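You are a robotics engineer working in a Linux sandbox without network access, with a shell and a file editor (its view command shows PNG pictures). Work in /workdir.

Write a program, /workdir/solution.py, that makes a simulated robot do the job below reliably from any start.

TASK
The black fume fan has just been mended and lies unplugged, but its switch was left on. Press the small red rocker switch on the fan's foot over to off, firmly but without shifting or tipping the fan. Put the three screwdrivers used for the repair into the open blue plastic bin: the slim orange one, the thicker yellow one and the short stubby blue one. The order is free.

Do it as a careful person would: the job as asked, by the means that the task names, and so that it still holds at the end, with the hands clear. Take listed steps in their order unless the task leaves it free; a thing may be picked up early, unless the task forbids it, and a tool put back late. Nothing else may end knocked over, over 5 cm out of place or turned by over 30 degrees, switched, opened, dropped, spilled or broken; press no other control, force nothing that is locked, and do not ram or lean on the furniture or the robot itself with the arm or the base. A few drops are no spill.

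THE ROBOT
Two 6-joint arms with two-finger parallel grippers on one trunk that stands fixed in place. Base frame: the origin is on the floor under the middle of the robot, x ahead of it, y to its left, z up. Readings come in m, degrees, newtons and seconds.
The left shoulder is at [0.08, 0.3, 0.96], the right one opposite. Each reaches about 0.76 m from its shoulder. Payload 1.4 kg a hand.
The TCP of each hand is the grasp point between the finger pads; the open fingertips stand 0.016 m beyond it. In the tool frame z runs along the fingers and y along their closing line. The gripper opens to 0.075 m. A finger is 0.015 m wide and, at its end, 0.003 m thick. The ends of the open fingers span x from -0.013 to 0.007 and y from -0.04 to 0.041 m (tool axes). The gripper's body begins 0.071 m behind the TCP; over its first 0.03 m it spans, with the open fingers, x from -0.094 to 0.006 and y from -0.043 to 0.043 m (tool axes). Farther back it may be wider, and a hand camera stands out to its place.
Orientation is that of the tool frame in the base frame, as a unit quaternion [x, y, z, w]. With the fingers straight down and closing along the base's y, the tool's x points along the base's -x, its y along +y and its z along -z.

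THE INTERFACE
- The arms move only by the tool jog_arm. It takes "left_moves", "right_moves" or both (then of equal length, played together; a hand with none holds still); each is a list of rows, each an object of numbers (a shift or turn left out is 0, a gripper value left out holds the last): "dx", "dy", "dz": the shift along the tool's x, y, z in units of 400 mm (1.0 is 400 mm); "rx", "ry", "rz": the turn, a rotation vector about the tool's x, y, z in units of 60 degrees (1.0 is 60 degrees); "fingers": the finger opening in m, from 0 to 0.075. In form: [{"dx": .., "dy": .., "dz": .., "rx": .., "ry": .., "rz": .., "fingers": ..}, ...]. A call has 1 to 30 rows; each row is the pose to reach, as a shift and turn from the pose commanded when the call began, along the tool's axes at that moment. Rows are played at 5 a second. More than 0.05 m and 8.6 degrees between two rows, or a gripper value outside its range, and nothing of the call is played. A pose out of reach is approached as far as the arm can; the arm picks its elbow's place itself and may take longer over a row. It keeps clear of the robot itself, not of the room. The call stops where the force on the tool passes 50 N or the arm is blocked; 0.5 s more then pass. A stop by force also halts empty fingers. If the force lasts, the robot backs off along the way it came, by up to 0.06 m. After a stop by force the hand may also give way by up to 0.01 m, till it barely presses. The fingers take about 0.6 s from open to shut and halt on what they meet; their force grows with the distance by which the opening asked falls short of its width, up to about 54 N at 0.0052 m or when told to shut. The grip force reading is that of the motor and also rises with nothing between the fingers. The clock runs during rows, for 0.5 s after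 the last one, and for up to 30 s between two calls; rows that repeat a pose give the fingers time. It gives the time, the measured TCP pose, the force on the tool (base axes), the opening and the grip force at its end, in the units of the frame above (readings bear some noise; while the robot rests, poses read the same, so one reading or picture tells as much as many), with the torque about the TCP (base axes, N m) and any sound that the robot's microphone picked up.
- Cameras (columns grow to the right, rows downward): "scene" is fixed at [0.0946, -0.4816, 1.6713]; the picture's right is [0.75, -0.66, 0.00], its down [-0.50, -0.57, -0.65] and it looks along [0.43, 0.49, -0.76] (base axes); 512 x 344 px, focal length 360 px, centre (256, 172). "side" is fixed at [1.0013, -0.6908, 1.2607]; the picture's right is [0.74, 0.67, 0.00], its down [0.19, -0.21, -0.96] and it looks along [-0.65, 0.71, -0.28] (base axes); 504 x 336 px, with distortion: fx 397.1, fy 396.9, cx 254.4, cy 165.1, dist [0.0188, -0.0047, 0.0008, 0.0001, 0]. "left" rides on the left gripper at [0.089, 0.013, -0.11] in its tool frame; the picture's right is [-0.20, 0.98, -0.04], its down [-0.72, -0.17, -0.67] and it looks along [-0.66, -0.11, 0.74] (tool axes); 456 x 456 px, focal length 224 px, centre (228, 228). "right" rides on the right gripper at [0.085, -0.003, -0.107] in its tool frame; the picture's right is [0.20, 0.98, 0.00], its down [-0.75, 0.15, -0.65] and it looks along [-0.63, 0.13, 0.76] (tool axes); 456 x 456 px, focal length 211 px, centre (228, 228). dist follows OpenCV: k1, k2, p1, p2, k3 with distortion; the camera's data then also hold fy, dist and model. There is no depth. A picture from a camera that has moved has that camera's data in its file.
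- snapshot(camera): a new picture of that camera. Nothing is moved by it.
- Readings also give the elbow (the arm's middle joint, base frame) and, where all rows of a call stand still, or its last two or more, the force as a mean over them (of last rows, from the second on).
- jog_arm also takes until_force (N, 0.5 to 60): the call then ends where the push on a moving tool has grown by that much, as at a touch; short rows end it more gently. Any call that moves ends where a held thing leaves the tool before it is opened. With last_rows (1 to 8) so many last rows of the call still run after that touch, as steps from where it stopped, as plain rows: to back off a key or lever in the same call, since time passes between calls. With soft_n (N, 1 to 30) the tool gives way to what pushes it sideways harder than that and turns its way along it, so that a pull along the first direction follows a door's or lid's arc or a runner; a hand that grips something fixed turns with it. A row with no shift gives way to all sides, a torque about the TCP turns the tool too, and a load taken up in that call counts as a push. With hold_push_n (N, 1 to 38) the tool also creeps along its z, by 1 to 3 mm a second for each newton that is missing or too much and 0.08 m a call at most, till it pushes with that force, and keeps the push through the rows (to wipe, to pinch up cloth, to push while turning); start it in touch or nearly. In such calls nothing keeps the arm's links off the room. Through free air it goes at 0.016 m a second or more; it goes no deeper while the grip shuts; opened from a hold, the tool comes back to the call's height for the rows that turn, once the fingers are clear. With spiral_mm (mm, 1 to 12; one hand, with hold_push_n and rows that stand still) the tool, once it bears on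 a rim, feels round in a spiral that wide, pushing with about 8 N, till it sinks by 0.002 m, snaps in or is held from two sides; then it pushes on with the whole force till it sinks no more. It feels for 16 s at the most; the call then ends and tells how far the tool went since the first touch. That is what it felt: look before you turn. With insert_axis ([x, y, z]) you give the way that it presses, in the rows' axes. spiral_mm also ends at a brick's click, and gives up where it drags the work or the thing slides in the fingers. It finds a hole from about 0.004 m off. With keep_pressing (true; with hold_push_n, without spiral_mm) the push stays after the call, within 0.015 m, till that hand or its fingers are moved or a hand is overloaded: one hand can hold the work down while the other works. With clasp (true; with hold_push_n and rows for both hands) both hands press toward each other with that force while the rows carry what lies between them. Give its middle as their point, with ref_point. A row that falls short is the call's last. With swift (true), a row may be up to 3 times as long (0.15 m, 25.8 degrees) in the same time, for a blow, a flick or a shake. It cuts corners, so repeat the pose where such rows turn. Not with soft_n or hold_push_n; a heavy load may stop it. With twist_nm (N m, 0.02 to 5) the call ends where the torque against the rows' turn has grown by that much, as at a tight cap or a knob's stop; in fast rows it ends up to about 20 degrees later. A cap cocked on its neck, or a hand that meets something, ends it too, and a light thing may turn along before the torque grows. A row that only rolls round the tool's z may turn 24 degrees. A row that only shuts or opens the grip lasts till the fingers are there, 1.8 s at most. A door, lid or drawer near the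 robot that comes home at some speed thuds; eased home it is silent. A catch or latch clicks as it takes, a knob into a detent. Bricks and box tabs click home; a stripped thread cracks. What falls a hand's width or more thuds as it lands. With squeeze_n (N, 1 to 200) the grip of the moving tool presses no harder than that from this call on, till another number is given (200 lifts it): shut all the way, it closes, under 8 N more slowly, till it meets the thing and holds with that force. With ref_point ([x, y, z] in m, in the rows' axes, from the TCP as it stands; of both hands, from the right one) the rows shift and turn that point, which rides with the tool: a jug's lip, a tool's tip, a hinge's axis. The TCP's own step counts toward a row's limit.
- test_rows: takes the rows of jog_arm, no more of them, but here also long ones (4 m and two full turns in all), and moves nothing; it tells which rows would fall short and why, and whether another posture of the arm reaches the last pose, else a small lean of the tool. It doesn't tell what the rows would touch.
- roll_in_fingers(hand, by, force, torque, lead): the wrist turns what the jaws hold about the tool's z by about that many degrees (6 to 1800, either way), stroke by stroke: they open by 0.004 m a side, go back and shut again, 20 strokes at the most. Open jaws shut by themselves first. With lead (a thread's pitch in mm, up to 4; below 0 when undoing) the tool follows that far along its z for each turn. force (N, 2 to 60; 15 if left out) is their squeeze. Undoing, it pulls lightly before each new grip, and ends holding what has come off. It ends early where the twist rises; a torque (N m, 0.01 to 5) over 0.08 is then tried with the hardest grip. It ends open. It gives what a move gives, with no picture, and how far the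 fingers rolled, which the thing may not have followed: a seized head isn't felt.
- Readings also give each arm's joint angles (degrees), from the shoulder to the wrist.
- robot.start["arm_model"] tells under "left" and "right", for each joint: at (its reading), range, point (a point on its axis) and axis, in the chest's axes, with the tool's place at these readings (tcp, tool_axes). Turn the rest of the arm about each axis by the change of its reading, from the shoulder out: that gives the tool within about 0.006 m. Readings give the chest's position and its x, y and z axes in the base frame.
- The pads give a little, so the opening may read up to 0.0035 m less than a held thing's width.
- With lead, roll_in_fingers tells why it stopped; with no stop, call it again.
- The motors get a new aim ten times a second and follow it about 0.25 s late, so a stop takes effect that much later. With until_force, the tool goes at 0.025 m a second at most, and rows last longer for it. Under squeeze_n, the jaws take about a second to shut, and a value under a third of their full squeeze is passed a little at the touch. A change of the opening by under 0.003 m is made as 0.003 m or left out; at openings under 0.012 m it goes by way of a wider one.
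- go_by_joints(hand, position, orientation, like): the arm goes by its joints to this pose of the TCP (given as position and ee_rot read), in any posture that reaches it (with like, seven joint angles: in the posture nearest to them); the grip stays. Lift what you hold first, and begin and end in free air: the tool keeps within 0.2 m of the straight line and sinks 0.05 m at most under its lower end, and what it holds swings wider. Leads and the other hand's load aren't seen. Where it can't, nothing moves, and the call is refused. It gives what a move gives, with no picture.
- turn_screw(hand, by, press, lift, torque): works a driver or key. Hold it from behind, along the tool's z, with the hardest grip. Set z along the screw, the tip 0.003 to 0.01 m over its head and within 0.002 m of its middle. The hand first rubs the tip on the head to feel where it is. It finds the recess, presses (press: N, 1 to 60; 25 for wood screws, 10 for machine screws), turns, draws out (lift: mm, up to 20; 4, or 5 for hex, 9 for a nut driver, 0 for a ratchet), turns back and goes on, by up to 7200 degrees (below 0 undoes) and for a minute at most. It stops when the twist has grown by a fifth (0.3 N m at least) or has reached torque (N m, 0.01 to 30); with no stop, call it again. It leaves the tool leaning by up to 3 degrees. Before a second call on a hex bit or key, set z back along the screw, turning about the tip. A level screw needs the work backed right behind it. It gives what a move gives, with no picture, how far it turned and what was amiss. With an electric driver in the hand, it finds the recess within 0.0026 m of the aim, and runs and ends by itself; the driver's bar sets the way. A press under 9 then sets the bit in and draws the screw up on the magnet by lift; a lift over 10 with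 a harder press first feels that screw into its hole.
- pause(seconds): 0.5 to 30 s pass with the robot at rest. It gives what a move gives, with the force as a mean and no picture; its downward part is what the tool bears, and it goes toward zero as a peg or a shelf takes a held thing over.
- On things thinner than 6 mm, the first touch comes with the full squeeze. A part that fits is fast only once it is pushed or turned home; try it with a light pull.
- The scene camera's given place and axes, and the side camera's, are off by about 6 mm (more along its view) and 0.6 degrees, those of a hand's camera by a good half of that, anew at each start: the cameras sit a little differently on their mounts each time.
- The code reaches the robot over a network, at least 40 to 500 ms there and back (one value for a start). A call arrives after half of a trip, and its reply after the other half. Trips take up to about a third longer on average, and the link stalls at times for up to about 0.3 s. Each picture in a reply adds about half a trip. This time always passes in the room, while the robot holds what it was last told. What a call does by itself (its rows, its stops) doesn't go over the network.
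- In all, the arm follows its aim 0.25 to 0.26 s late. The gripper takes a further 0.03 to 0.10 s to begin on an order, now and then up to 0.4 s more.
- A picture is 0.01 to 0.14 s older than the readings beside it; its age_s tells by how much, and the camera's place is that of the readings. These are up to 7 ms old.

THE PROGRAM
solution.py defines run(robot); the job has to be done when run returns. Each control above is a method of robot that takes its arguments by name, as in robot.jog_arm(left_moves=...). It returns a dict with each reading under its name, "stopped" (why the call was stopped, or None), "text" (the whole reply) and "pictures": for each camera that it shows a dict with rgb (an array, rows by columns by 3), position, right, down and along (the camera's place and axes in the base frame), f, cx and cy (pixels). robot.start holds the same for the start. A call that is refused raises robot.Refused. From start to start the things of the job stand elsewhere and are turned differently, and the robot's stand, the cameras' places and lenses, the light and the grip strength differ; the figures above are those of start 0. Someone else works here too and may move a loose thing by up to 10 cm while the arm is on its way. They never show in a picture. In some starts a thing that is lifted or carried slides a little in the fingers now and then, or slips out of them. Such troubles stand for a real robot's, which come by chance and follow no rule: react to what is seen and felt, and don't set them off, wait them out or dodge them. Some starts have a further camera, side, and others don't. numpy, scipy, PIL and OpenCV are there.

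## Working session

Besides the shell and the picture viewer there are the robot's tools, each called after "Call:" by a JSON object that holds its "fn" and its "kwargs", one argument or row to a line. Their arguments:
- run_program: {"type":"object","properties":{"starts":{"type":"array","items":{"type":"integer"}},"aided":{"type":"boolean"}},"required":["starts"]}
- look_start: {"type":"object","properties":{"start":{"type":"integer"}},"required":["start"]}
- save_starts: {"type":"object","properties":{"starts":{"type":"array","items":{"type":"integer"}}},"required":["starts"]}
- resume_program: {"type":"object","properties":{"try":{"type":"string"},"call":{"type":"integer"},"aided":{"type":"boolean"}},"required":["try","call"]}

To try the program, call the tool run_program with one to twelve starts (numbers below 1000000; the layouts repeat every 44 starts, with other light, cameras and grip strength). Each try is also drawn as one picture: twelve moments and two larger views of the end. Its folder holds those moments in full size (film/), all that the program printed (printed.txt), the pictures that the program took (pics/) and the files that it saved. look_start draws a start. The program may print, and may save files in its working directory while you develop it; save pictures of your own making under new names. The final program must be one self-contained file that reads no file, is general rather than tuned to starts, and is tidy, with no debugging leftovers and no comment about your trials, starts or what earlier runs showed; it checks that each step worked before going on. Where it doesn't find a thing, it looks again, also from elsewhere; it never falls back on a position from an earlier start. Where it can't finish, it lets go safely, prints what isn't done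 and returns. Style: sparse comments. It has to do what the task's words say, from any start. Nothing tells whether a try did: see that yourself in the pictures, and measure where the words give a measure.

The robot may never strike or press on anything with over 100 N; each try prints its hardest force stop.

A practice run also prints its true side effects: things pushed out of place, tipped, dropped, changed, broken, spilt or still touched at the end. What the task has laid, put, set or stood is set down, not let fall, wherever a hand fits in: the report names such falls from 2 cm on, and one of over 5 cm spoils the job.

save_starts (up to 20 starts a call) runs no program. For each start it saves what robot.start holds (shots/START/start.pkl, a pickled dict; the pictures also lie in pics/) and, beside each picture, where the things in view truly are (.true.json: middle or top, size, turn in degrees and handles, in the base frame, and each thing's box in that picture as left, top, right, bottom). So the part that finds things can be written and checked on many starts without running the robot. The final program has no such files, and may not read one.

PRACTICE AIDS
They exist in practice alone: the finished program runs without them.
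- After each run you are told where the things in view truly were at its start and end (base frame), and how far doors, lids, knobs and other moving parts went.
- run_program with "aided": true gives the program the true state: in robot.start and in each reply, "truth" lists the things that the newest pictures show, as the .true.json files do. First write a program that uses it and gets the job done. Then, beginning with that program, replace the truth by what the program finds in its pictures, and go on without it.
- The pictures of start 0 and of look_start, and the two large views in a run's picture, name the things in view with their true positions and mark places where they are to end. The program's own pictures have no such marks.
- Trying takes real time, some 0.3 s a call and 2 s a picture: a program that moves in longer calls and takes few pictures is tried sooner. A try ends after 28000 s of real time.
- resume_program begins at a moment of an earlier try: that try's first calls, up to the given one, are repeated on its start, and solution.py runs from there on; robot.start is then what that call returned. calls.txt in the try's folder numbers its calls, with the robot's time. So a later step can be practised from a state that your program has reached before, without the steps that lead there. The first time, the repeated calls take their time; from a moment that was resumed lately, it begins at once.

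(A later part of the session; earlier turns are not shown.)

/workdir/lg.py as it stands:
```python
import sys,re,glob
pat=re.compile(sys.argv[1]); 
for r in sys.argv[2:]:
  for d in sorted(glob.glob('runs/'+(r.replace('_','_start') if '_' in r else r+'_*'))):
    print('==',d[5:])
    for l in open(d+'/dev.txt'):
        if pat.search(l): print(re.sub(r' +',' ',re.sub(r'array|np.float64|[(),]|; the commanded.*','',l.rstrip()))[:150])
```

Call:
{"fn": "run_program", "kwargs": {
  "starts": [11,55,10,6,7,8,12,13],
  "aided": true
}}

```text
start 11: the program ran to its end; ended at 446 s after 198 calls; force stops 0; side effects: none; picture: runs/022_start11/film.png
truly, at the start (base frame, m): fume fan switch middle [0.573, 0.146, 0.783], turned to 12.0 degrees (shut -12.0, open 12.0); fume fan middle [0.607, 0.191, 0.831], turned -88.0 degrees; flat screwdriver middle [0.787, 0.003, 0.763], turned 10.0 degrees; knob bin middle [0.58, -0.38, 0.811], turned -3.0 degrees; stubby screwdriver middle [0.512, 0.052, 0.771], turned 33.0 degrees; cross-head screwdriver middle [0.634, -0.096, 0.767], turned 2.0 degrees; barrel knob middle [0.547, -0.368, 0.766], turned -81.0 degrees; skirted knob middle [0.544, -0.403, 0.766], turned 138.0 degrees; dome knob middle [0.579, -0.362, 0.769], turned -34.0 degrees; dome knob middle [0.539, -0.44, 0.769], turned -3.0 degrees; barrel knob middle [0.58, -0.402, 0.766], turned -175.0 degrees; fan rotor middle [0.607, 0.191, 0.838], turned to 0.0 degrees (shut 0.0, open 360.0); fume fan plug middle [0.622, 0.315, 0.777], turned -89.0 degrees; dome knob middle [0.612, -0.412, 0.769], turned -128.0 degrees; fume fan cord middle [0.653, 0.247, 0.799]; black test lead middle [0.75, -0.154, 0.784]
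truly, at the end (base frame, m): fume fan switch middle [0.574, 0.146, 0.783], turned to -12.0 degrees (shut -12.0, open 12.0); fume fan middle [0.607, 0.191, 0.831], turned -88.0 degrees; flat screwdriver middle [0.606, -0.378, 0.774], turned 79.0 degrees; knob bin middle [0.578, -0.379, 0.811], turned -2.0 degrees; stubby screwdriver middle [0.598, -0.347, 0.774], turned -85.0 degrees; cross-head screwdriver middle [0.544, -0.372, 0.783], turned -92.0 degrees; dome knob middle [0.538, -0.44, 0.769], turned -2.0 degrees; dome knob middle [0.578, -0.362, 0.769], turned -33.0 degrees; barrel knob middle [0.579, -0.402, 0.766], turned -174.0 degrees
truly, parts that move: fume fan switch turns from -12 (shut) to 12 (open) degrees: 12 at the start, -12 to 12 on the way, -12 at the end; fan rotor turns from 0 (shut) to 360 (open) degrees: 0 at the start, 0 to 0 on the way, 0 at the end; range dial turns from 0 (shut) to 240 (open) degrees: 0 at the start, 0 to 0 on the way, 0 at the end

start 55: the program ran to its end; ended at 568 s after 250 calls; force stops 0; side effects: flat screwdriver was let fall 2 cm into its place; picture: runs/022_start55/film.png
truly, at the start (base frame, m): fume fan switch middle [0.573, 0.146, 0.783], turned to 12.0 degrees (shut -12.0, open 12.0); fume fan middle [0.607, 0.191, 0.831], turned -88.0 degrees; flat screwdriver middle [0.787, 0.001, 0.763], turned 8.0 degrees; knob bin middle [0.58, -0.38, 0.811], turned -3.0 degrees; stubby screwdriver middle [0.512, 0.052, 0.771], turned 33.0 degrees; cross-head screwdriver middle [0.634, -0.096, 0.767], turned 2.0 degrees; barrel knob middle [0.547, -0.368, 0.766], turned -81.0 degrees; skirted knob middle [0.544, -0.403, 0.766], turned 138.0 degrees; dome knob middle [0.579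, -0.362, 0.769], turned -34.0 degrees; dome knob middle [0.539, -0.44, 0.769], turned -3.0 degrees; barrel knob middle [0.58, -0.402, 0.766], turned -175.0 degrees; fan rotor middle [0.607, 0.191, 0.838], turned to 0.0 degrees (shut 0.0, open 360.0); fume fan plug middle [0.622, 0.315, 0.777], turned -89.0 degrees; skirted knob middle [0.616, -0.365, 0.766], turned 13.0 degrees; dome knob middle [0.612, -0.412, 0.769], turned -128.0 degrees; fume fan cord middle [0.653, 0.247, 0.799]
truly, at the end (base frame, m): fume fan switch middle [0.574, 0.146, 0.783], turned to -12.0 degrees (shut -12.0, open 12.0); fume fan middle [0.607, 0.191, 0.831], turned -88.0 degrees; flat screwdriver middle [0.606, -0.38, 0.774], turned 67.0 degrees; knob bin middle [0.577, -0.379, 0.811], turned -2.0 degrees; stubby screwdriver middle [0.594, -0.346, 0.774], turned -88.0 degrees; cross-head screwdriver middle [0.551, -0.383, 0.774], turned -95.0 degrees; barrel knob middle [0.525, -0.399, 0.766], turned -100.0 degrees; dome knob middle [0.537, -0.44, 0.769], turned -2.0 degrees; skirted knob middle [0.544, -0.411, 0.766], turned 141.0 degrees; barrel knob middle [0.566, -0.396, 0.766], turned -175.0 degrees; dome knob middle [0.578, -0.36, 0.769], turned -33.0 degrees
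truly, parts that move: fume fan switch turns from -12 (shut) to 12 (open) degrees: 12 at the start, -12 to 12 on the way, -12 at the end; fan rotor turns from 0 (shut) to 360 (open) degrees: 0 at the start, 0 to 0 on the way, 0 at the end; range dial turns from 0 (shut) to 240 (open) degrees: 0 at the start, 0 to 0 on the way, 0 at the end

start 10: the program ran to its end; ended at 428 s after 203 calls; force stops 0; side effects: none; picture: runs/022_start10/film.png
truly, at the start (base frame, m): fume fan switch middle [0.594, 0.153, 0.858], turned to 12.0 degrees (shut -12.0, open 12.0); fume fan middle [0.625, 0.202, 0.909], turned -82.0 degrees; flat screwdriver middle [0.529, 0.049, 0.837], turned -119.0 degrees; knob bin middle [0.641, -0.324, 0.887], turned -14.0 degrees; stubby screwdriver middle [0.511, 0.161, 0.846], turned -83.0 degrees; cross-head screwdriver middle [0.71, -0.05, 0.844], turned 7.0 degrees; dome knob middle [0.591, -0.372, 0.842], turned -14.0 degrees; skirted knob middle [0.603, -0.339, 0.84], turned 127.0 degrees; barrel knob middle [0.612, -0.307, 0.84], turned -92.0 degrees; fume fan plug middle [0.639, 0.326, 0.848], turned -87.0 degrees; fume fan cord middle [0.641, 0.288, 0.862]; barrel knob middle [0.637, -0.345, 0.84], turned 174.0 degrees; fan rotor middle [0.625, 0.202, 0.916], turned to -0.0 degrees (shut 0.0, open 360.0); dome knob middle [0.644, -0.307, 0.842], turned -45.0 degrees; skirted knob middle [0.629, -0.388, 0.84], turned 33.0 degrees; dome knob middle [0.666, -0.36, 0.842], turned -139.0 degrees
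truly, at the end (base frame, m): fume fan switch middle [0.595, 0.154, 0.858], turned to -12.0 degrees (shut -12.0, open 12.0); fume fan middle [0.625, 0.202, 0.909], turned -82.0 degrees; flat screwdriver middle [0.644, -0.339, 0.854], turned -134.0 degrees; knob bin middle [0.641, -0.325, 0.887], turned -14.0 degrees; stubby screwdriver middle [0.671, -0.282, 0.849], turned -119.0 degrees; cross-head screwdriver middle [0.67, -0.339, 0.851], turned 60.0 degrees; dome knob middle [0.591, -0.373, 0.842], turned -14.0 degrees; skirted knob middle [0.602, -0.34, 0.84], turned 127.0 degrees; fan rotor middle [0.625, 0.202, 0.916], turned to -0.0 degrees (shut 0.0, open 360.0); barrel knob middle [0.612, -0.308, 0.84], turned -92.0 degrees; fume fan plug middle [0.639, 0.326, 0.848], turned -87.0 degrees; fume fan cord middle [0.641, 0.288, 0.862]; barrel knob middle [0.637, -0.346, 0.84], turned 173.0 degrees
truly, parts that move: fume fan switch turns from -12 (shut) to 12 (open) degrees: 12 at the start, -12 to 12 on the way, -12 at the end; fan rotor turns from 0 (shut) to 360 (open) degrees: -0 at the start, -0 to -0 on the way, -0 at the end

start 6: the program ran to its end; ended at 607 s after 292 calls; force stops 0; side effects: none; picture: runs/022_start6/film.png
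truly, at the start (base frame, m): fume fan switch middle [0.58, 0.063, 0.782], turned to 12.0 degrees (shut -12.0, open 12.0); fume fan middle [0.621, 0.11, 0.833], turned -95.0 degrees; flat screwdriver middle [0.455, -0.143, 0.762], turned -130.0 degrees; knob bin middle [0.483, -0.391, 0.81], turned -152.0 degrees; stubby screwdriver middle [0.46, 0.004, 0.769], turned 165.0 degrees; cross-head screwdriver middle [0.621, -0.183, 0.769], turned -5.0 degrees; barrel knob middle [0.42, -0.339, 0.764], turned -58.0 degrees; skirted knob middle [0.447, -0.33, 0.765], turned -105.0 degrees; dome knob middle [0.44, -0.379, 0.768], turned 83.0 degrees; dome knob middle [0.485, -0.317, 0.768], turned -152.0 degrees; barrel knob middle [0.471, -0.371, 0.764], turned 36.0 degrees; skirted knob middle [0.501, -0.353, 0.765], turned -11.0 degrees; skirted knob middle [0.461, -0.422, 0.765], turned -136.0 degrees; dome knob middle [0.493, -0.407, 0.768], turned 177.0 degrees; fume fan plug middle [0.646, 0.245, 0.773], turned -99.0 degrees; fan rotor middle [0.62, 0.11, 0.84], turned to 0.0 degrees (shut 0.0, open 360.0)
truly, at the end (base frame, m): fume fan switch middle [0.581, 0.063, 0.782], turned to -12.0 degrees (shut -12.0, open 12.0); fume fan middle [0.621, 0.11, 0.833], turned -95.0 degrees; flat screwdriver middle [0.45, -0.392, 0.777], turned -72.0 degrees; knob bin middle [0.483, -0.391, 0.81], turned -152.0 degrees; stubby screwdriver middle [0.489, -0.445, 0.772], turned 122.0 degrees; cross-head screwdriver middle [0.492, -0.362, 0.772], turned -59.0 degrees; barrel knob middle [0.46, -0.39, 0.764], turned 16.0 degrees; dome knob middle [0.491, -0.314, 0.768], turned -152.0 degrees; skirted knob middle [0.515, -0.347, 0.765], turned -9.0 degrees; barrel knob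 middle [0.516, -0.385, 0.764], turned 130.0 degrees
truly, parts that move: fume fan switch turns from -12 (shut) to 12 (open) degrees: 12 at the start, -12 to 12 on the way, -12 at the end; fan rotor turns from 0 (shut) to 360 (open) degrees: 0 at the start, 0 to 0 on the way, 0 at the end; range dial turns from 0 (shut) to 240 (open) degrees: 0 at the start, 0 to 0 on the way, 0 at the end; zero knob turns from -120 (shut) to 120 (open) degrees: -0 at the start, -0 to -0 on the way, -0 at the end

start 7: the program ran to its end; ended at 426 s after 186 calls; force stops 0; side effects: none; picture: runs/022_start7/film.png
truly, at the start (base frame, m): fume fan switch middle [0.52, 0.135, 0.78], turned to 12.0 degrees (shut -12.0, open 12.0); fume fan middle [0.557, 0.179, 0.828], turned -92.0 degrees; flat screwdriver middle [0.616, 0.011, 0.76], turned 5.0 degrees; knob bin middle [0.51, -0.401, 0.808], turned -101.0 degrees; stubby screwdriver middle [0.472, -0.004, 0.769], turned -155.0 degrees; cross-head screwdriver middle [0.601, -0.092, 0.766], turned 3.0 degrees; dome knob middle [0.452, -0.351, 0.765], turned -101.0 degrees; skirted knob middle [0.438, -0.391, 0.763], turned -54.0 degrees; skirted knob middle [0.49, -0.361, 0.763], turned 40.0 degrees; barrel knob middle [0.428, -0.419, 0.763], turned -7.0 degrees; barrel knob middle [0.486, -0.397, 0.763], turned 87.0 degrees; dome knob middle [0.472, -0.428, 0.765], turned 134.0 degrees; barrel knob middle [0.526, -0.37, 0.763], turned -179.0 degrees; fume fan plug middle [0.557, 0.313, 0.77], turned -83.0 degrees; dome knob middle [0.529, -0.402, 0.765], turned -132.0 degrees; fan rotor middle [0.557, 0.179, 0.835], turned to 0.1 degrees (shut 0.0, open 360.0)
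truly, at the end (base frame, m): fume fan switch middle [0.522, 0.134, 0.78], turned to -12.0 degrees (shut -12.0, open 12.0); fume fan middle [0.557, 0.179, 0.828], turned -91.0 degrees; flat screwdriver middle [0.505, -0.386, 0.763], turned -12.0 degrees; knob bin middle [0.51, -0.401, 0.808], turned -101.0 degrees; stubby screwdriver middle [0.553, -0.376, 0.775], turned 173.0 degrees; cross-head screwdriver middle [0.51, -0.421, 0.77], turned 156.0 degrees; skirted knob middle [0.438, -0.391, 0.763], turned -54.0 degrees; dome knob middle [0.453, -0.35, 0.765], turned -100.0 degrees; dome knob middle [0.472, -0.428, 0.765], turned 134.0 degrees; barrel knob middle [0.485, -0.404, 0.763], turned 86.0 degrees; skirted knob middle [0.494, -0.354, 0.763], turned 35.0 degrees; barrel knob middle [0.527, -0.364, 0.763], turned -176.0 degrees; skirted knob middle [0.511, -0.453, 0.763], turned -83.0 degrees; dome knob middle [0.528, -0.402, 0.765], turned -132.0 degrees; fan rotor middle [0.557, 0.179, 0.835], turned to 0.1 degrees (shut 0.0, open 360.0); fume fan plug middle [0.557, 0.313, 0.77], turned -83.0 degrees
truly, parts that move: fume fan switch turns from -12 (shut) to 12 (open) degrees: 12 at the start, -12 to 12 on the way, -12 at the end; fan rotor turns from 0 (shut) to 360 (open) degrees: 0.1 at the start, 0.1 to 0.2 on the way, 0.1 at the end; range dial turns from 0 (shut) to 240 (open) degrees: 0 at the start, 0 to 0 on the way, 0 at the end

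start 8: the program ran to its end; ended at 531 s after 215 calls; force stops 0; side effects: none; picture: runs/022_start8/film.png
truly, at the start (base frame, m): fume fan middle [0.585, 0.215, 0.933], turned -87.0 degrees; flat screwdriver middle [0.652, 0.025, 0.868], turned 2.0 degrees; knob bin middle [0.54, -0.274, 0.922], turned 40.0 degrees; stubby screwdriver middle [0.431, 0.145, 0.878], turned -180.0 degrees; cross-head screwdriver middle [0.63, -0.092, 0.875], turned 3.0 degrees; fume fan plug middle [0.597, 0.342, 0.881], turned -87.0 degrees; barrel knob middle [0.509, -0.288, 0.871], turned -38.0 degrees; fan rotor middle [0.585, 0.215, 0.939], turned to 0.0 degrees (shut 0.0, open 360.0); dome knob middle [0.527, -0.262, 0.875], turned 9.0 degrees; fume fan cord middle [0.625, 0.279, 0.911]; barrel knob middle [0.556, -0.291, 0.871], turned -132.0 degrees; skirted knob middle [0.557, -0.239, 0.872], turned 56.0 degrees; dome knob middle [0.586, -0.276, 0.875], turned -85.0 degrees; skirted knob middle [0.588, -0.325, 0.872], turned 87.0 degrees; barrel knob middle [0.613, -0.31, 0.871], turned 134.0 degrees; roll of copper tape middle [0.715, 0.162, 0.887], turned -68.0 degrees
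truly, at the end (base frame, m): fume fan middle [0.585, 0.215, 0.933], turned -87.0 degrees; flat screwdriver middle [0.558, -0.262, 0.893], turned -50.0 degrees; knob bin middle [0.54, -0.274, 0.922], turned 40.0 degrees; stubby screwdriver middle [0.558, -0.306, 0.882], turned 138.0 degrees; cross-head screwdriver middle [0.552, -0.258, 0.879], turned -45.0 degrees; barrel knob middle [0.509, -0.288, 0.871], turned -38.0 degrees; dome knob middle [0.526, -0.263, 0.875], turned 9.0 degrees; barrel knob middle [0.556, -0.286, 0.871], turned -140.0 degrees; fume fan plug middle [0.597, 0.342, 0.881], turned -87.0 degrees; skirted knob middle [0.563, -0.235, 0.872], turned 58.0 degrees; dome knob middle [0.586, -0.276, 0.875], turned -85.0 degrees; fume fan cord middle [0.625, 0.279, 0.911]; barrel knob middle [0.622, -0.305, 0.871], turned 133.0 degrees
truly, parts that move: fan rotor turns from 0 (shut) to 360 (open) degrees: 0 at the start, 0 to 0 on the way, 0 at the end; fume fan switch turns from -12 (shut) to 12 (open) degrees: 12 at the start, -12 to 12 on the way, -12 at the end; range dial turns from 0 (shut) to 240 (open) degrees: 0 at the start, 0 to 0 on the way, 0 at the end

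start 12: the program ran to its end; ended at 842 s after 341 calls; force stops 0; side effects: none; picture: runs/022_start12/film.png
truly, at the start (base frame, m): fume fan switch middle [0.619, 0.214, 0.914], turned to 12.0 degrees (shut -12.0, open 12.0); fume fan middle [0.643, 0.27, 0.964], turned -76.0 degrees; flat screwdriver middle [0.716, 0.132, 0.894], turned 22.0 degrees; knob bin middle [0.555, -0.25, 0.948], turned -169.0 degrees; stubby screwdriver middle [0.51, 0.138, 0.903], turned 31.0 degrees; cross-head screwdriver middle [0.677, 0.017, 0.903], turned 3.0 degrees; barrel knob middle [0.59, -0.254, 0.897], turned 113.0 degrees; skirted knob middle [0.585, -0.216, 0.898], turned -28.0 degrees; dome knob middle [0.58, -0.176, 0.901], turned -169.0 degrees; fume fan cord middle [0.645, 0.346, 0.938]; fan rotor middle [0.643, 0.27, 0.97], turned to -0.0 degrees (shut 0.0, open 360.0); fume fan plug middle [0.623, 0.456, 0.908], turned -65.0 degrees
truly, at the end (base frame, m): fume fan switch middle [0.62, 0.215, 0.914], turned to -12.0 degrees (shut -12.0, open 12.0); fume fan middle [0.643, 0.27, 0.964], turned -76.0 degrees; flat screwdriver middle [0.57, -0.22, 0.93], turned -77.0 degrees; knob bin middle [0.555, -0.25, 0.948], turned -169.0 degrees; stubby screwdriver middle [0.583, -0.285, 0.907], turned 98.0 degrees; cross-head screwdriver middle [0.576, -0.254, 0.915], turned -77.0 degrees; barrel knob middle [0.591, -0.253, 0.897], turned 112.0 degrees; fan rotor middle [0.643, 0.27, 0.97], turned to -0.0 degrees (shut 0.0, open 360.0); fume fan plug middle [0.623, 0.456, 0.908], turned -65.0 degrees; fume fan cord middle [0.645, 0.346, 0.938]
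truly, parts that move: fume fan switch turns from -12 (shut) to 12 (open) degrees: 12 at the start, -12 to 12 on the way, -12 at the end; fan rotor turns from 0 (shut) to 360 (open) degrees: -0 at the start, -0 to -0 on the way, -0 at the end; range dial turns from 0 (shut) to 240 (open) degrees: 0 at the start, 0 to 0 on the way, 0 at the end

start 13: the program ran to its end; ended at 475 s after 220 calls; force stops 0; side effects: none; picture: runs/022_start13/film.png
truly, at the start (base frame, m): fume fan switch middle [0.607, 0.051, 0.858], turned to 12.0 degrees (shut -12.0, open 12.0); fume fan middle [0.648, 0.096, 0.908], turned -96.0 degrees; flat screwdriver middle [0.518, -0.06, 0.838], turned 167.0 degrees; knob bin middle [0.498, -0.376, 0.891], turned -24.0 degrees; stubby screwdriver middle [0.504, 0.017, 0.846], turned -132.0 degrees; cross-head screwdriver middle [0.638, -0.197, 0.845], turned -6.0 degrees; skirted knob middle [0.457, -0.385, 0.841], turned 117.0 degrees; barrel knob middle [0.472, -0.354, 0.841], turned -102.0 degrees; dome knob middle [0.439, -0.418, 0.843], turned -24.0 degrees; dome knob middle [0.503, -0.359, 0.843], turned -55.0 degrees; barrel knob middle [0.49, -0.397, 0.841], turned 164.0 degrees; skirted knob middle [0.474, -0.44, 0.841], turned 23.0 degrees; dome knob middle [0.516, -0.417, 0.843], turned -149.0 degrees; skirted knob middle [0.536, -0.375, 0.841], turned -8.0 degrees; barrel knob middle [0.498, -0.455, 0.841], turned 70.0 degrees; fume fan plug middle [0.679, 0.219, 0.852], turned -96.0 degrees
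truly, at the end (base frame, m): fume fan switch middle [0.608, 0.051, 0.858], turned to -12.0 degrees (shut -12.0, open 12.0); fume fan middle [0.648, 0.096, 0.908], turned -96.0 degrees; flat screwdriver middle [0.47, -0.365, 0.842], turned 75.0 degrees; knob bin middle [0.498, -0.376, 0.891], turned -24.0 degrees; stubby screwdriver middle [0.498, -0.322, 0.85], turned -117.0 degrees; cross-head screwdriver middle [0.514, -0.397, 0.849], turned -120.0 degrees; dome knob middle [0.428, -0.416, 0.843], turned -26.0 degrees; skirted knob middle [0.444, -0.381, 0.841], turned 116.0 degrees; barrel knob middle [0.455, -0.349, 0.841], turned -103.0 degrees; barrel knob middle [0.485, -0.412, 0.841], turned 179.0 degrees; skirted knob middle [0.477, -0.44, 0.841], turned 20.0 degrees; dome knob middle [0.496, -0.356, 0.843], turned -53.0 degrees; dome knob middle [0.518, -0.418, 0.843], turned -148.0 degrees; barrel knob middle [0.506, -0.461, 0.841], turned 68.0 degrees; skirted knob middle [0.54, -0.402, 0.841], turned 35.0 degrees
truly, parts that move: fume fan switch turns from -12 (shut) to 12 (open) degrees: 12 at the start, -12 to 12 on the way, -12 at the end; fan rotor turns from 0 (shut) to 360 (open) degrees: -0 at the start, -0 to -0 on the way, -0 at the end
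```

```bash
cd /workdir && ls && wc -l src/*.py && python lg.py 'FAIL|stopped|SLID|MOVED|reach' 022 | head -80
```

```text
ba.py
ba2.py
build.py
cache
common.py
dev.py
dev_tail.py
ed.py
exp1.py
exp2.py
exp_head.py
kin.py
lg.py
lk.py
mont.py
o1.txt
o2.txt
pics
runs
shots
solution.py
src
src_v1
start0
t1.py
t10.py
t11.py
t12.py
t13.py
t14.py
t15.py
t16.py
t17.py
t18.py
t19.py
t2.py
t20.py
t21.py
t22.py
t23.py
t24.py
t25.py
t26.py
t3.py
t4.py
t5.py
t6.py
t7.py
t8.py
t9.py
tab.py
v
  203 src/a_geometry.py
  121 src/b_views.py
   96 src/c_calibrate.py
  156 src/d_world.py
  302 src/e_find.py
  280 src/f_plan.py
  160 src/g_robot.py
  392 src/h_job.py
 1710 total
== 022_start10
== 022_start11
== 022_start12
[81] !! stopped stopped in row 9 right hand: the held thing left the tool
[81] FAILED the stubby screwdriver slipped out of the fingers
[93] FAN MOVED [ 7.4 11.6 -6.3]
[156] !! stopped stopped in row 9 left hand: the held thing left the tool
[156] FAILED the yellow screwdriver slipped out of the fingers
[197] !! left hand out of reach approached as far as the arm can row 1 row 1: the arm can't take that pose from this posture; short by 0.0 m and 3.0 d
== 022_start13
[53] FAILED the stubby screwdriver is not where it was
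== 022_start55
[101] !! stopped stopped in row 8 right hand: the held thing left the tool
[101] FAILED the yellow screwdriver slipped out of the fingers
[167] !! stopped stopped in row 9 right hand: the held thing left the tool
[167] FAILED the orange screwdriver slipped out of the fingers
== 022_start6
[85] SLID
[113] !! stopped stopped in row 8 right hand: the held thing left the tool
[113] FAILED the stubby screwdriver slipped out of the fingers
[203] !! stopped stopped in row 6 right hand: the held thing left the tool
[203] FAILED the yellow screwdriver slipped out of the fingers
== 022_start7
== 022_start8
```

```bash
cd /workdir && cat src/h_job.py
```

```text
# ---------------------------------------------------------------- the job

PARK = 0.27, 0.36, 1.09, 0, 24
AHEAD = 0.40, 0.28, 1.12, -10, 29
MIDDLE = 0.36, 0.08, 1.12, -10, 29
FORWARD = 0.45, 0.0, 1.11, -20, 37, -14
ACROSS = 0.46, 0.16, 1.11, -100, 10, 33
SAG = 0.003
TOO_COSTLY = 70


class Job:
    def __init__(self, api):
        self.robot = Robot(api)
        self.bench = None
        self.fan_off = False
        self.decoys = []
        self.colour_before = {}

    # -- getting about

    def travel(self, arm, goal, fingers=None):
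        """Move one arm through free air, with the other one parked."""
        for other in self.robot.arms:
            if other is not arm:
                self.park(other)
        self.robot.move({arm: plan_way(self.bench, arm, goal, max(arm.opening, fingers or 0))}, fingers)

    def hover(self, arm, p, R, fingers=None):
        self.travel(arm, arm.real.solve_leaning(p, R)[0], fingers)
        self.robot.settle(arm, 0.005)

    def park(self, arm):
        goal = arm.posture(*PARK)
        if norm(arm.goal - goal) > 0.05:
            self.robot.move({arm: plan_way(self.bench, arm, goal, arm.opening) if self.bench else goal})

    def withdraw(self, arm):
        """Lift a hand that is low over the bench or in the bin."""
        bench, (p, R) = self.bench, arm.real.pose(arm.goal)
        if bench.bin_inside(p) > 0 and p[2] < bench.height + BIN_HOVER:
            self.robot.slide(arm, vector(*p[:2], bench.height + BIN_HOVER + 0.02), R)
        elif p[2] < bench.height + HOVER:
            self.robot.slide(arm, p + (bench.height + HOVER + 0.02 - p[2]) * unit(UP - R[:, 2]), R)

    # -- looking

    def look(self, camera):
        view = self.robot.look(camera)
        view.classify(self.bench.height)
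        return view

    def look_from(self, arm, posture):
        self.travel(arm, posture, None if arm.held else 0)
        return self.look(arm.name)

    def survey(self):
        """Look at the bench from many places, calibrate arms and cameras by that, and find everything."""
        robot, views = self.robot, []
        left, right = robot.arms
        stops = ({left: PARK, right: PARK}, {left: MIDDLE, right: AHEAD}, {left: FORWARD}, {left: ACROSS},
                 {left: AHEAD, right: MIDDLE}, {right: FORWARD}, {right: ACROSS})
        for stop in stops:
            robot.move({arm: arm.posture(*pose) for arm, pose in stop.items()}, fingers=0)
            views += [robot.look(camera) for camera in [arm.name for arm in stop] + ([] if views else list(robot.fixed))]
        for arm in robot.arms:
            centre_camera(arm, [view for view in views if view.arm is arm])
        height = bench_height(calibrate(robot.arms, views))
        for view in views:
            view.classify(height)
        self.bench = Bench(height, find_bin(views, height), *find_fan(views, height), felt=height + SAG)
        map_bench(views, self.bench)
        self.note_drivers(views)

    def note_drivers(self, views):
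        """Find the screwdrivers that are not in the bin yet; gives the kinds that are not seen."""
        bench, missing = self.bench, set()
        bench.lying.clear()
        for kind in KINDS:
            if kind not in bench.stowed:
                found = [(score - 0.12 * sum(d.kind is kind and norm(d.handle - driver.handle) < 0.025 for d in self.decoys),
                          driver) for score, driver in driver_candidates(views, bench, kind)]
                score, driver = max(found, key=itemgetter(0), default=(0, None))
                dev('seen', kind.name, round(score, 2), driver and ((driver.handle[:2] * 1e3).round(), dg(bearing(driver.axis))))  #DEV
                if score > 0.5:
                    bench.note(driver)
                else:
                    missing.add(kind)
        return missing

    def note_fixtures(self, views):
        """Follow the bin and the fan if they have been moved."""
        bench = self.bench
        with suppress(Failed):
            box = find_bin(views, bench.height)
            if norm(box.foot - bench.bin.foot) > 0.02:
                dev('BIN MOVED', (box.foot - bench.bin.foot) * 1e3)  #DEV
                bench.bin = Box(box.foot, bench.bin.yaw + wrap(2 * (box.yaw - bench.bin.yaw)) / 2, bench.bin.size)
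        with suppress(Failed):
            fan, switch = find_fan(views, bench.height)
            if norm(switch - bench.switch) > 0.015:
                dev('FAN MOVED', (switch - bench.switch) * 1e3)  #DEV
                bench.fan, bench.switch = fan, switch

    def look_round(self):
        """After a surprise, look from one place after another till everything is found again."""
        bench, (left, right) = self.bench, self.robot.arms
        views = []
        for arm in (right, left):
            views += [self.look_from(arm, arm.posture(*pose)) for pose in (ACROSS, FORWARD, MIDDLE, AHEAD)]
            views += [self.look(camera) for camera in self.robot.fixed]
            if arm is right:
                views.append(self.look(left.name))
                self.note_fixtures(views)
            missing = self.note_drivers(views)
            if not missing:
                return
        for kind in self.look_into_bin() & missing:
            bench.stowed[kind] = Driver(kind, vector(-kind.length / 2, 0, 0.025), level(0), kind.length)

    def look_into_bin(self):
        """Place the bin and its knobs from close by; gives the kinds of screwdriver that are seen in it."""
        bench, arm = self.bench, self.robot.right
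        for _ in range(3):
            views = [self.look_from(arm, plan_look(bench, arm, side)) for side in (1, -1)]
            before = bench.bin
            for shift in (0.025, 0.11, 0.025):
                bench.bin, filled = refit_bin(views, bench.bin, shift)
                if filled > 0.93 and norm(bench.bin.foot - before.foot) < 0.02:
                    break
            dev('bin', (bench.bin.foot - before.foot)[:2] * 1e3, dg(bench.bin.yaw - before.yaw), round(filled, 2))  #DEV
            if filled < 0.75:
                bench.bin = before
                raise Failed("the bin is not where it was")
            if norm(bench.bin.foot - before.foot) < 0.03:
                break
        if bench.knobs is None:
            bench.knobs = find_knobs(views, bench)
            dev('knobs', len(bench.knobs))  #DEV
        areas = {kind: colour_in_bin(views, bench.bin, kind) for kind in KINDS}
        self.colour_before = areas | self.colour_before | {kind: areas[kind] for kind in bench.lying}
        dev('  areas', [round(1e6 * (areas[kind] - self.colour_before[kind])) for kind in KINDS])  #DEV
        return {kind for kind in KINDS if areas[kind] > self.colour_before[kind] + 0.00025}

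    # -- the switch

    def switch_off(self):
        robot, bench = self.robot, self.bench
        R, cost, arm = min(((*plan_press(bench, arm), arm) for arm in robot.arms), key=itemgetter(1))
        dev('press', arm.name, round(cost, 1), dg(np.arccos(-R[2, 2])))  #DEV
        if cost > TOO_COSTLY:
            raise Failed("the switch is out of reach")
        inward, behind = level(bench.fan.yaw), level(bearing(R[:, 0]))
        standoff = 0.05 * UP - 0.04 * inward + 0.005 * behind
        rocker = vector(*bench.switch[:2], bench.height + 0.031)
        self.hover(arm, *pressing_pose(rocker + standoff, R), 0)
        rocker, tilt, size = fit_rocker(self.look(arm.name), bench.fan, rocker)
        dev('  rocker', dg(tilt), size * 1e3, tru())  #DEV
        robot.slide(arm, *pressing_pose(rocker + 0.02 * UP - 0.002 * inward, R))
        rocker = fit_rocker(self.look(arm.name), bench.fan, rocker, size)[0]
        clicks, end = robot.clicks, (size[0] / 2 + 0.0015) * inward
        for _ in range(4):
            self.touch_down(arm, *pressing_pose(rocker + end, R), 0.0012)
            tip = arm.fingertip(arm.joints)
            old = rocker + end  #DEV
            rocker = fit_rocker(self.look(arm.name), bench.fan, tip - end, size)[0]
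            miss = (tip - rocker - end) @ turn(2, bench.fan.yaw)
            dev('  tip', (tip - old) * 1e3, 'miss', miss * 1e3, 'h', round((tip[2] - bench.height) * 1e3, 1), tru())  #DEV
            if robot.clicks > clicks or (abs(miss[0]) < 0.002 and abs(miss[1]) < 0.005):
                break
            robot.slide(arm, *pressing_pose(tip + 0.012 * UP, R))
        else:
            raise Failed("the fingertip does not land on the rocker")
        arm.goal = arm.joints
        for force in (3, 4.5, 6, 8, 11, 14, 18, 23, 28, 34, 40):
            if robot.clicks == clicks:
                robot.push(arm, force * (0.4 * inward - UP))
                dev('  push', force, (arm.fingertip(arm.joints) - tip) * 1e3, arm.force, tru())  #DEV
        robot.slide(arm, *pressing_pose(tip + 0.02 * UP - 0.003 * inward, R))
        robot.slide(arm, *pressing_pose(rocker + standoff, R))
        tilt = fit_rocker(self.look(arm.name), bench.fan, rocker, size)[1]
        dev('  clicked', robot.clicks > clicks, dg(tilt), tru())  #DEV
        self.fan_off = tilt < rad(5 if robot.clicks > clicks else -5)
        if not self.fan_off:
            raise Failed("the rocker did not go over")

    def touch_down(self, arm, p, R, within):
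        """Lower the hand till it bears lightly; gives the height at which it does, above the one expected."""
        self.robot.slide(arm, p + 0.012 * UP, R)
        self.robot.settle(arm, within)
        for depth in (0.002, 0.007, 0.012, 0.017):
            self.robot.slide(arm, p - depth * UP, R, step=0.006)
            dev('    touch', depth, arm.lag * 1e3, arm.force)  #DEV
            if arm.lag[2] > 0.0045:
                break
        return arm.lag[2] - depth

    # -- the screwdrivers

    def aim(self, grasp, kind, close):
        """Place a screwdriver by the hand's own picture and suit the grasp to it."""
        bench, known = self.bench, self.bench.note(self.bench.lying[kind])
        views = [self.look(grasp.arm.name).without(bench.solids())]
        seen = fit_driver(views, known, 0.015, rad(8), 0.01, trusted=True) if close else fit_driver(views, known, 0.03, rad(25))
        score = likeness(views, seen)
        dev('  aim', round(score, 2), (seen.handle - known.handle) * 1e3, dg(wrap(bearing(seen.axis) - bearing(known.axis))), round(seen.length * 1e3))  #DEV
        if score < (0.35 if close else 0.5):
            self.decoys.append(known)
            raise Failed(f"the {kind.name} screwdriver is not where it was")
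        grasp, cost = adjust_grasp(bench, grasp, bench.note(seen))
        if cost > TOO_COSTLY:
            raise Failed(f"the {kind.name} screwdriver is out of reach")
        return grasp

    def straddle(self, grasp, kind, opening):
        """Set the open fingers down on the bench on both sides of a handle."""
        robot, bench, arm = self.robot, self.bench, grasp.arm
        for _ in range(3):
            p, R = grasp.pose(bench, bench.lying[kind])
            stilt = (opening / 2 - kind.radius) * abs(R[2, 1])  # a leaning hand stands higher while it is open
            robot.slide(arm, p + 0.02 * UP, R, opening)
            felt = bench.felt + self.touch_down(arm, p + stilt * UP, R, 0.002)
            dev('  rise', round((felt - bench.felt) * 1e3, 1), round((felt - bench.height) * 1e3, 1))  #DEV
            if felt > bench.height + 0.016:
                raise Failed("something is in the way of the fingers")
            bench.felt = felt
            stood, grasp = grasp, self.aim(grasp, kind, close=True)
            miss = arm.real.pose(arm.joints)[0] - stood.pose(bench, bench.lying[kind])[0]
            dev('  miss', miss @ turn(2, bearing(bench.lying[kind].axis)) * 1e3)  #DEV
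            if norm(miss[:2]) < 0.006:
                break
        robot.slide(arm, vector(*p[:2], arm.real.pose(arm.joints)[0][2] - stilt - 0.005), R)

    def pick(self, planned, kind):
        robot, bench, arm = self.robot, self.bench, planned.arm
        self.hover(arm, *planned.hover(bench, bench.lying[kind]), jaw_width(kind))
        grasp = self.aim(planned, kind, close=False)
        robot.slide(arm, *grasp.hover(bench, bench.lying[kind], 0.045))
        p, R = grasp.pose(bench, bench.lying[kind])
        if robot.lower(arm, p + 0.025 * UP, R) > 0.011:
            raise Failed("something is in the way of the hand")
        grasp = self.aim(grasp, kind, close=True)
        opening = min(2 * kind.radius + 0.016 + 0.02 * abs(np.sin(grasp.twist)), jaw_width(kind))
        self.straddle(grasp, kind, opening)
        robot.grip(arm, 0, LIGHT_SQUEEZE)
        dev('  grip', round(arm.opening * 1e3, 1), 'of', round(kind.width(grasp.share) * 1e3, 1), arm.lag * 1e3)  #DEV
        if not 0.65 * kind.width(grasp.share) < arm.opening < kind.width(grasp.share) + 0.008:
            robot.grip(arm, opening)
            raise Failed(f"the {kind.name} screwdriver is not between the fingers")
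        robot.grip(arm, 0)
        driver = bench.lying.pop(kind)
        arm.held = driver.relative(*arm.real.pose(arm.joints)).between_fingers()
        robot.slide(arm, *grasp.hover(bench, driver))

    def lay(self, arm, p, R, opening, shortfall):
        """Lower the screwdriver, let go if it is down within the shortfall, and rise; gives where it lies."""
        robot, above = self.robot, arm.real.pose(arm.goal)[0]
        missing = robot.lower(arm, p, R)
        dev('  down', round(missing * 1e3), arm.lag * 1e3, round(arm.opening * 1e3, 1))  #DEV
        self.look(arm.name)  #DEV
        laid = None
        if missing < shortfall:
            laid, arm.held = arm.held.carried(*arm.real.pose(arm.joints)), None
            robot.grip(arm, opening)
        robot.slide(arm, above, R)
        self.look(arm.name)  #DEV
        return laid

    def lay_on_bench(self, arm, next_grasp):
        bench, kind = self.bench, arm.held.kind
        for attempt in range(3):
            spot, cost = plan_spot(bench, arm, arm.held, next_grasp)
            dev(f'  spot {cost:.1f} {spot.x:.2f} {spot.y:.2f} {dg(spot.yaw, spot.roll)}')  #DEV
            p, R = spot.pose(bench, arm.held)
            self.hover(arm, p + 0.055 * UP, R)
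            laid = self.lay(arm, p - 0.003 * UP, R, jaw_width(kind), 0.015 + 0.01 * attempt)
            if laid:
                bench.note(laid)
                return
            bench.clutter = np.vstack([bench.clutter, p])
        raise Failed(f"there is no room to set the {kind.name} screwdriver down")

    def lay_in_bin(self, arm, seed):
        """Gives where the screwdriver lies in the bin, or None if it does not go in as it is held."""
        bench, held = self.bench, arm.held
        blocked = 0
        for attempt in range(4):
            berth, cost = plan_berth(bench, arm, held, seed)
            dev(f'  berth {cost:.1f} {berth.along:.1f} {berth.across:.1f} {dg(berth.yaw, berth.dip, berth.roll)} {berth.drop*1e3:.0f}')  #DEV
            if cost > TOO_COSTLY:
                break
            p, R = berth.pose(bench, held)
            self.hover(arm, p + BIN_HOVER * UP, R)
            view = self.look(arm.name)
            dev('  bin', round(refit_bin([view], bench.bin, 0.005)[1], 2), 'hold', round(arm.opening * 1e3, 1), round(handle_match([view], held.carried(view.tcp, view.tool), 0), 2))  #DEV
            if attempt or (sits_as_gripped(view, held) and refit_bin([view], bench.bin, 0.005)[1] > 0.92):
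                laid = self.lay(arm, p, R, release_width(held.kind), 0.016 + 0.006 * blocked)
                if laid:
                    return laid
                blocked += 1
                bench.wall = min(bench.wall + 0.003, 0.009)
            self.look_into_bin()
            if not (sits_as_gripped(view, held) or sits_as_gripped(self.look(arm.name), held)):
                dev('  SLID')  #DEV
                break
        return None

    def easiest_grasp(self, kind):
        return min((plan_grasp(self.bench, arm, self.bench.lying[kind]) for arm in self.robot.arms), key=itemgetter(1))

    def stow(self, kind):
        """Lay a screwdriver into the bin, by way of another place on the bench if it has to be taken anew."""
        bench, right = self.bench, self.robot.right
        if bench.knobs is None:
            self.look_into_bin()
        for relays in range(4):
            if kind not in bench.lying:
                raise Failed(f"the {kind.name} screwdriver is not in sight")
            bench.felt = bench.height + SAG
            driver = bench.note(bench.lying[kind])
            direct, cost, seed = plan_stowing(bench, right, driver)
            ideal, least, _ = plan_stowing(bench, right, driver, in_place=False)
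            easy, effort = self.easiest_grasp(kind)
            dev(kind.name, f'direct {cost:.1f} {direct.share:.2f} {dg(direct.pivot, direct.roll, direct.twist)} ideal {least:.1f} {dg(ideal.pivot, ideal.twist)} easy {easy.arm.name} {effort:.1f} {easy.share:.2f} {dg(easy.pivot, easy.roll, easy.twist)}')  #DEV
            if cost < min(least + effort + 3 + 5 * relays, TOO_COSTLY):
                self.pick(direct, kind)
                laid = self.lay_in_bin(right, seed)
                if laid:
                    return self.check_stowed(laid)
                self.lay_on_bench(right, ideal)
            elif effort < TOO_COSTLY:
                self.pick(easy, kind)
                self.lay_on_bench(easy.arm, ideal)
            else:
                raise Failed(f"the {kind.name} screwdriver is out of reach")
        raise Failed(f"the {kind.name} screwdriver does not go into the bin")

    def check_stowed(self, laid):
        """A screwdriver that was let go in the bin counts as stowed if it shows there, or nowhere else."""
        bench, kind = self.bench, laid.kind
        place = laid.relative(*bench.bin.frame)
        if kind not in self.look_into_bin():
            self.look_round()
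            if kind in bench.lying:
                raise Failed(f"the {kind.name} screwdriver did not stay in the bin")
        bench.stowed[kind] = place

    # -- the whole

    def free_hands(self):
        """Lift the hands clear, and set down what they still hold."""
        for arm in self.robot.arms:
            with suppress(Failed):
                self.withdraw(arm)
            if arm.held:
                self.lay_on_bench(arm, Grasp(arm, 0.25, 0, 0, 0))

    def undone(self):
        stowed = self.bench.stowed if self.bench else {}
        steps = {} if self.fan_off else {"switch the fan off": self.switch_off}
        return steps | {f"put the {kind.name} screwdriver into the bin": partial(self.stow, kind)
                        for kind in KINDS if kind not in stowed}

    def work(self):
        """Try the steps, turning to another when one keeps failing; gives the troubles met with each."""
        troubles = {name: [] for name in self.undone()}
        while steps := {name: step for name, step in self.undone().items() if len(troubles[name]) < 6}:
            name = min(steps, key=lambda name: len(troubles[name]) // 2)
            try:
                if self.bench is None:
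                    self.survey()
                steps[name]()
            except Failed as trouble:
                dev('FAILED', trouble)  #DEV
                troubles[name].append(trouble)
                if self.bench:
                    with suppress(Failed):
                        self.free_hands()
                        self.look_round()
        return troubles


def run(robot):
    job = Job(robot)
    troubles = job.work()
    for arm in job.robot.arms:
        with suppress(Failed):
            job.park(arm)
    for name in job.undone():
        print(f"Not done: {name} ({troubles[name][-1]}).")
```

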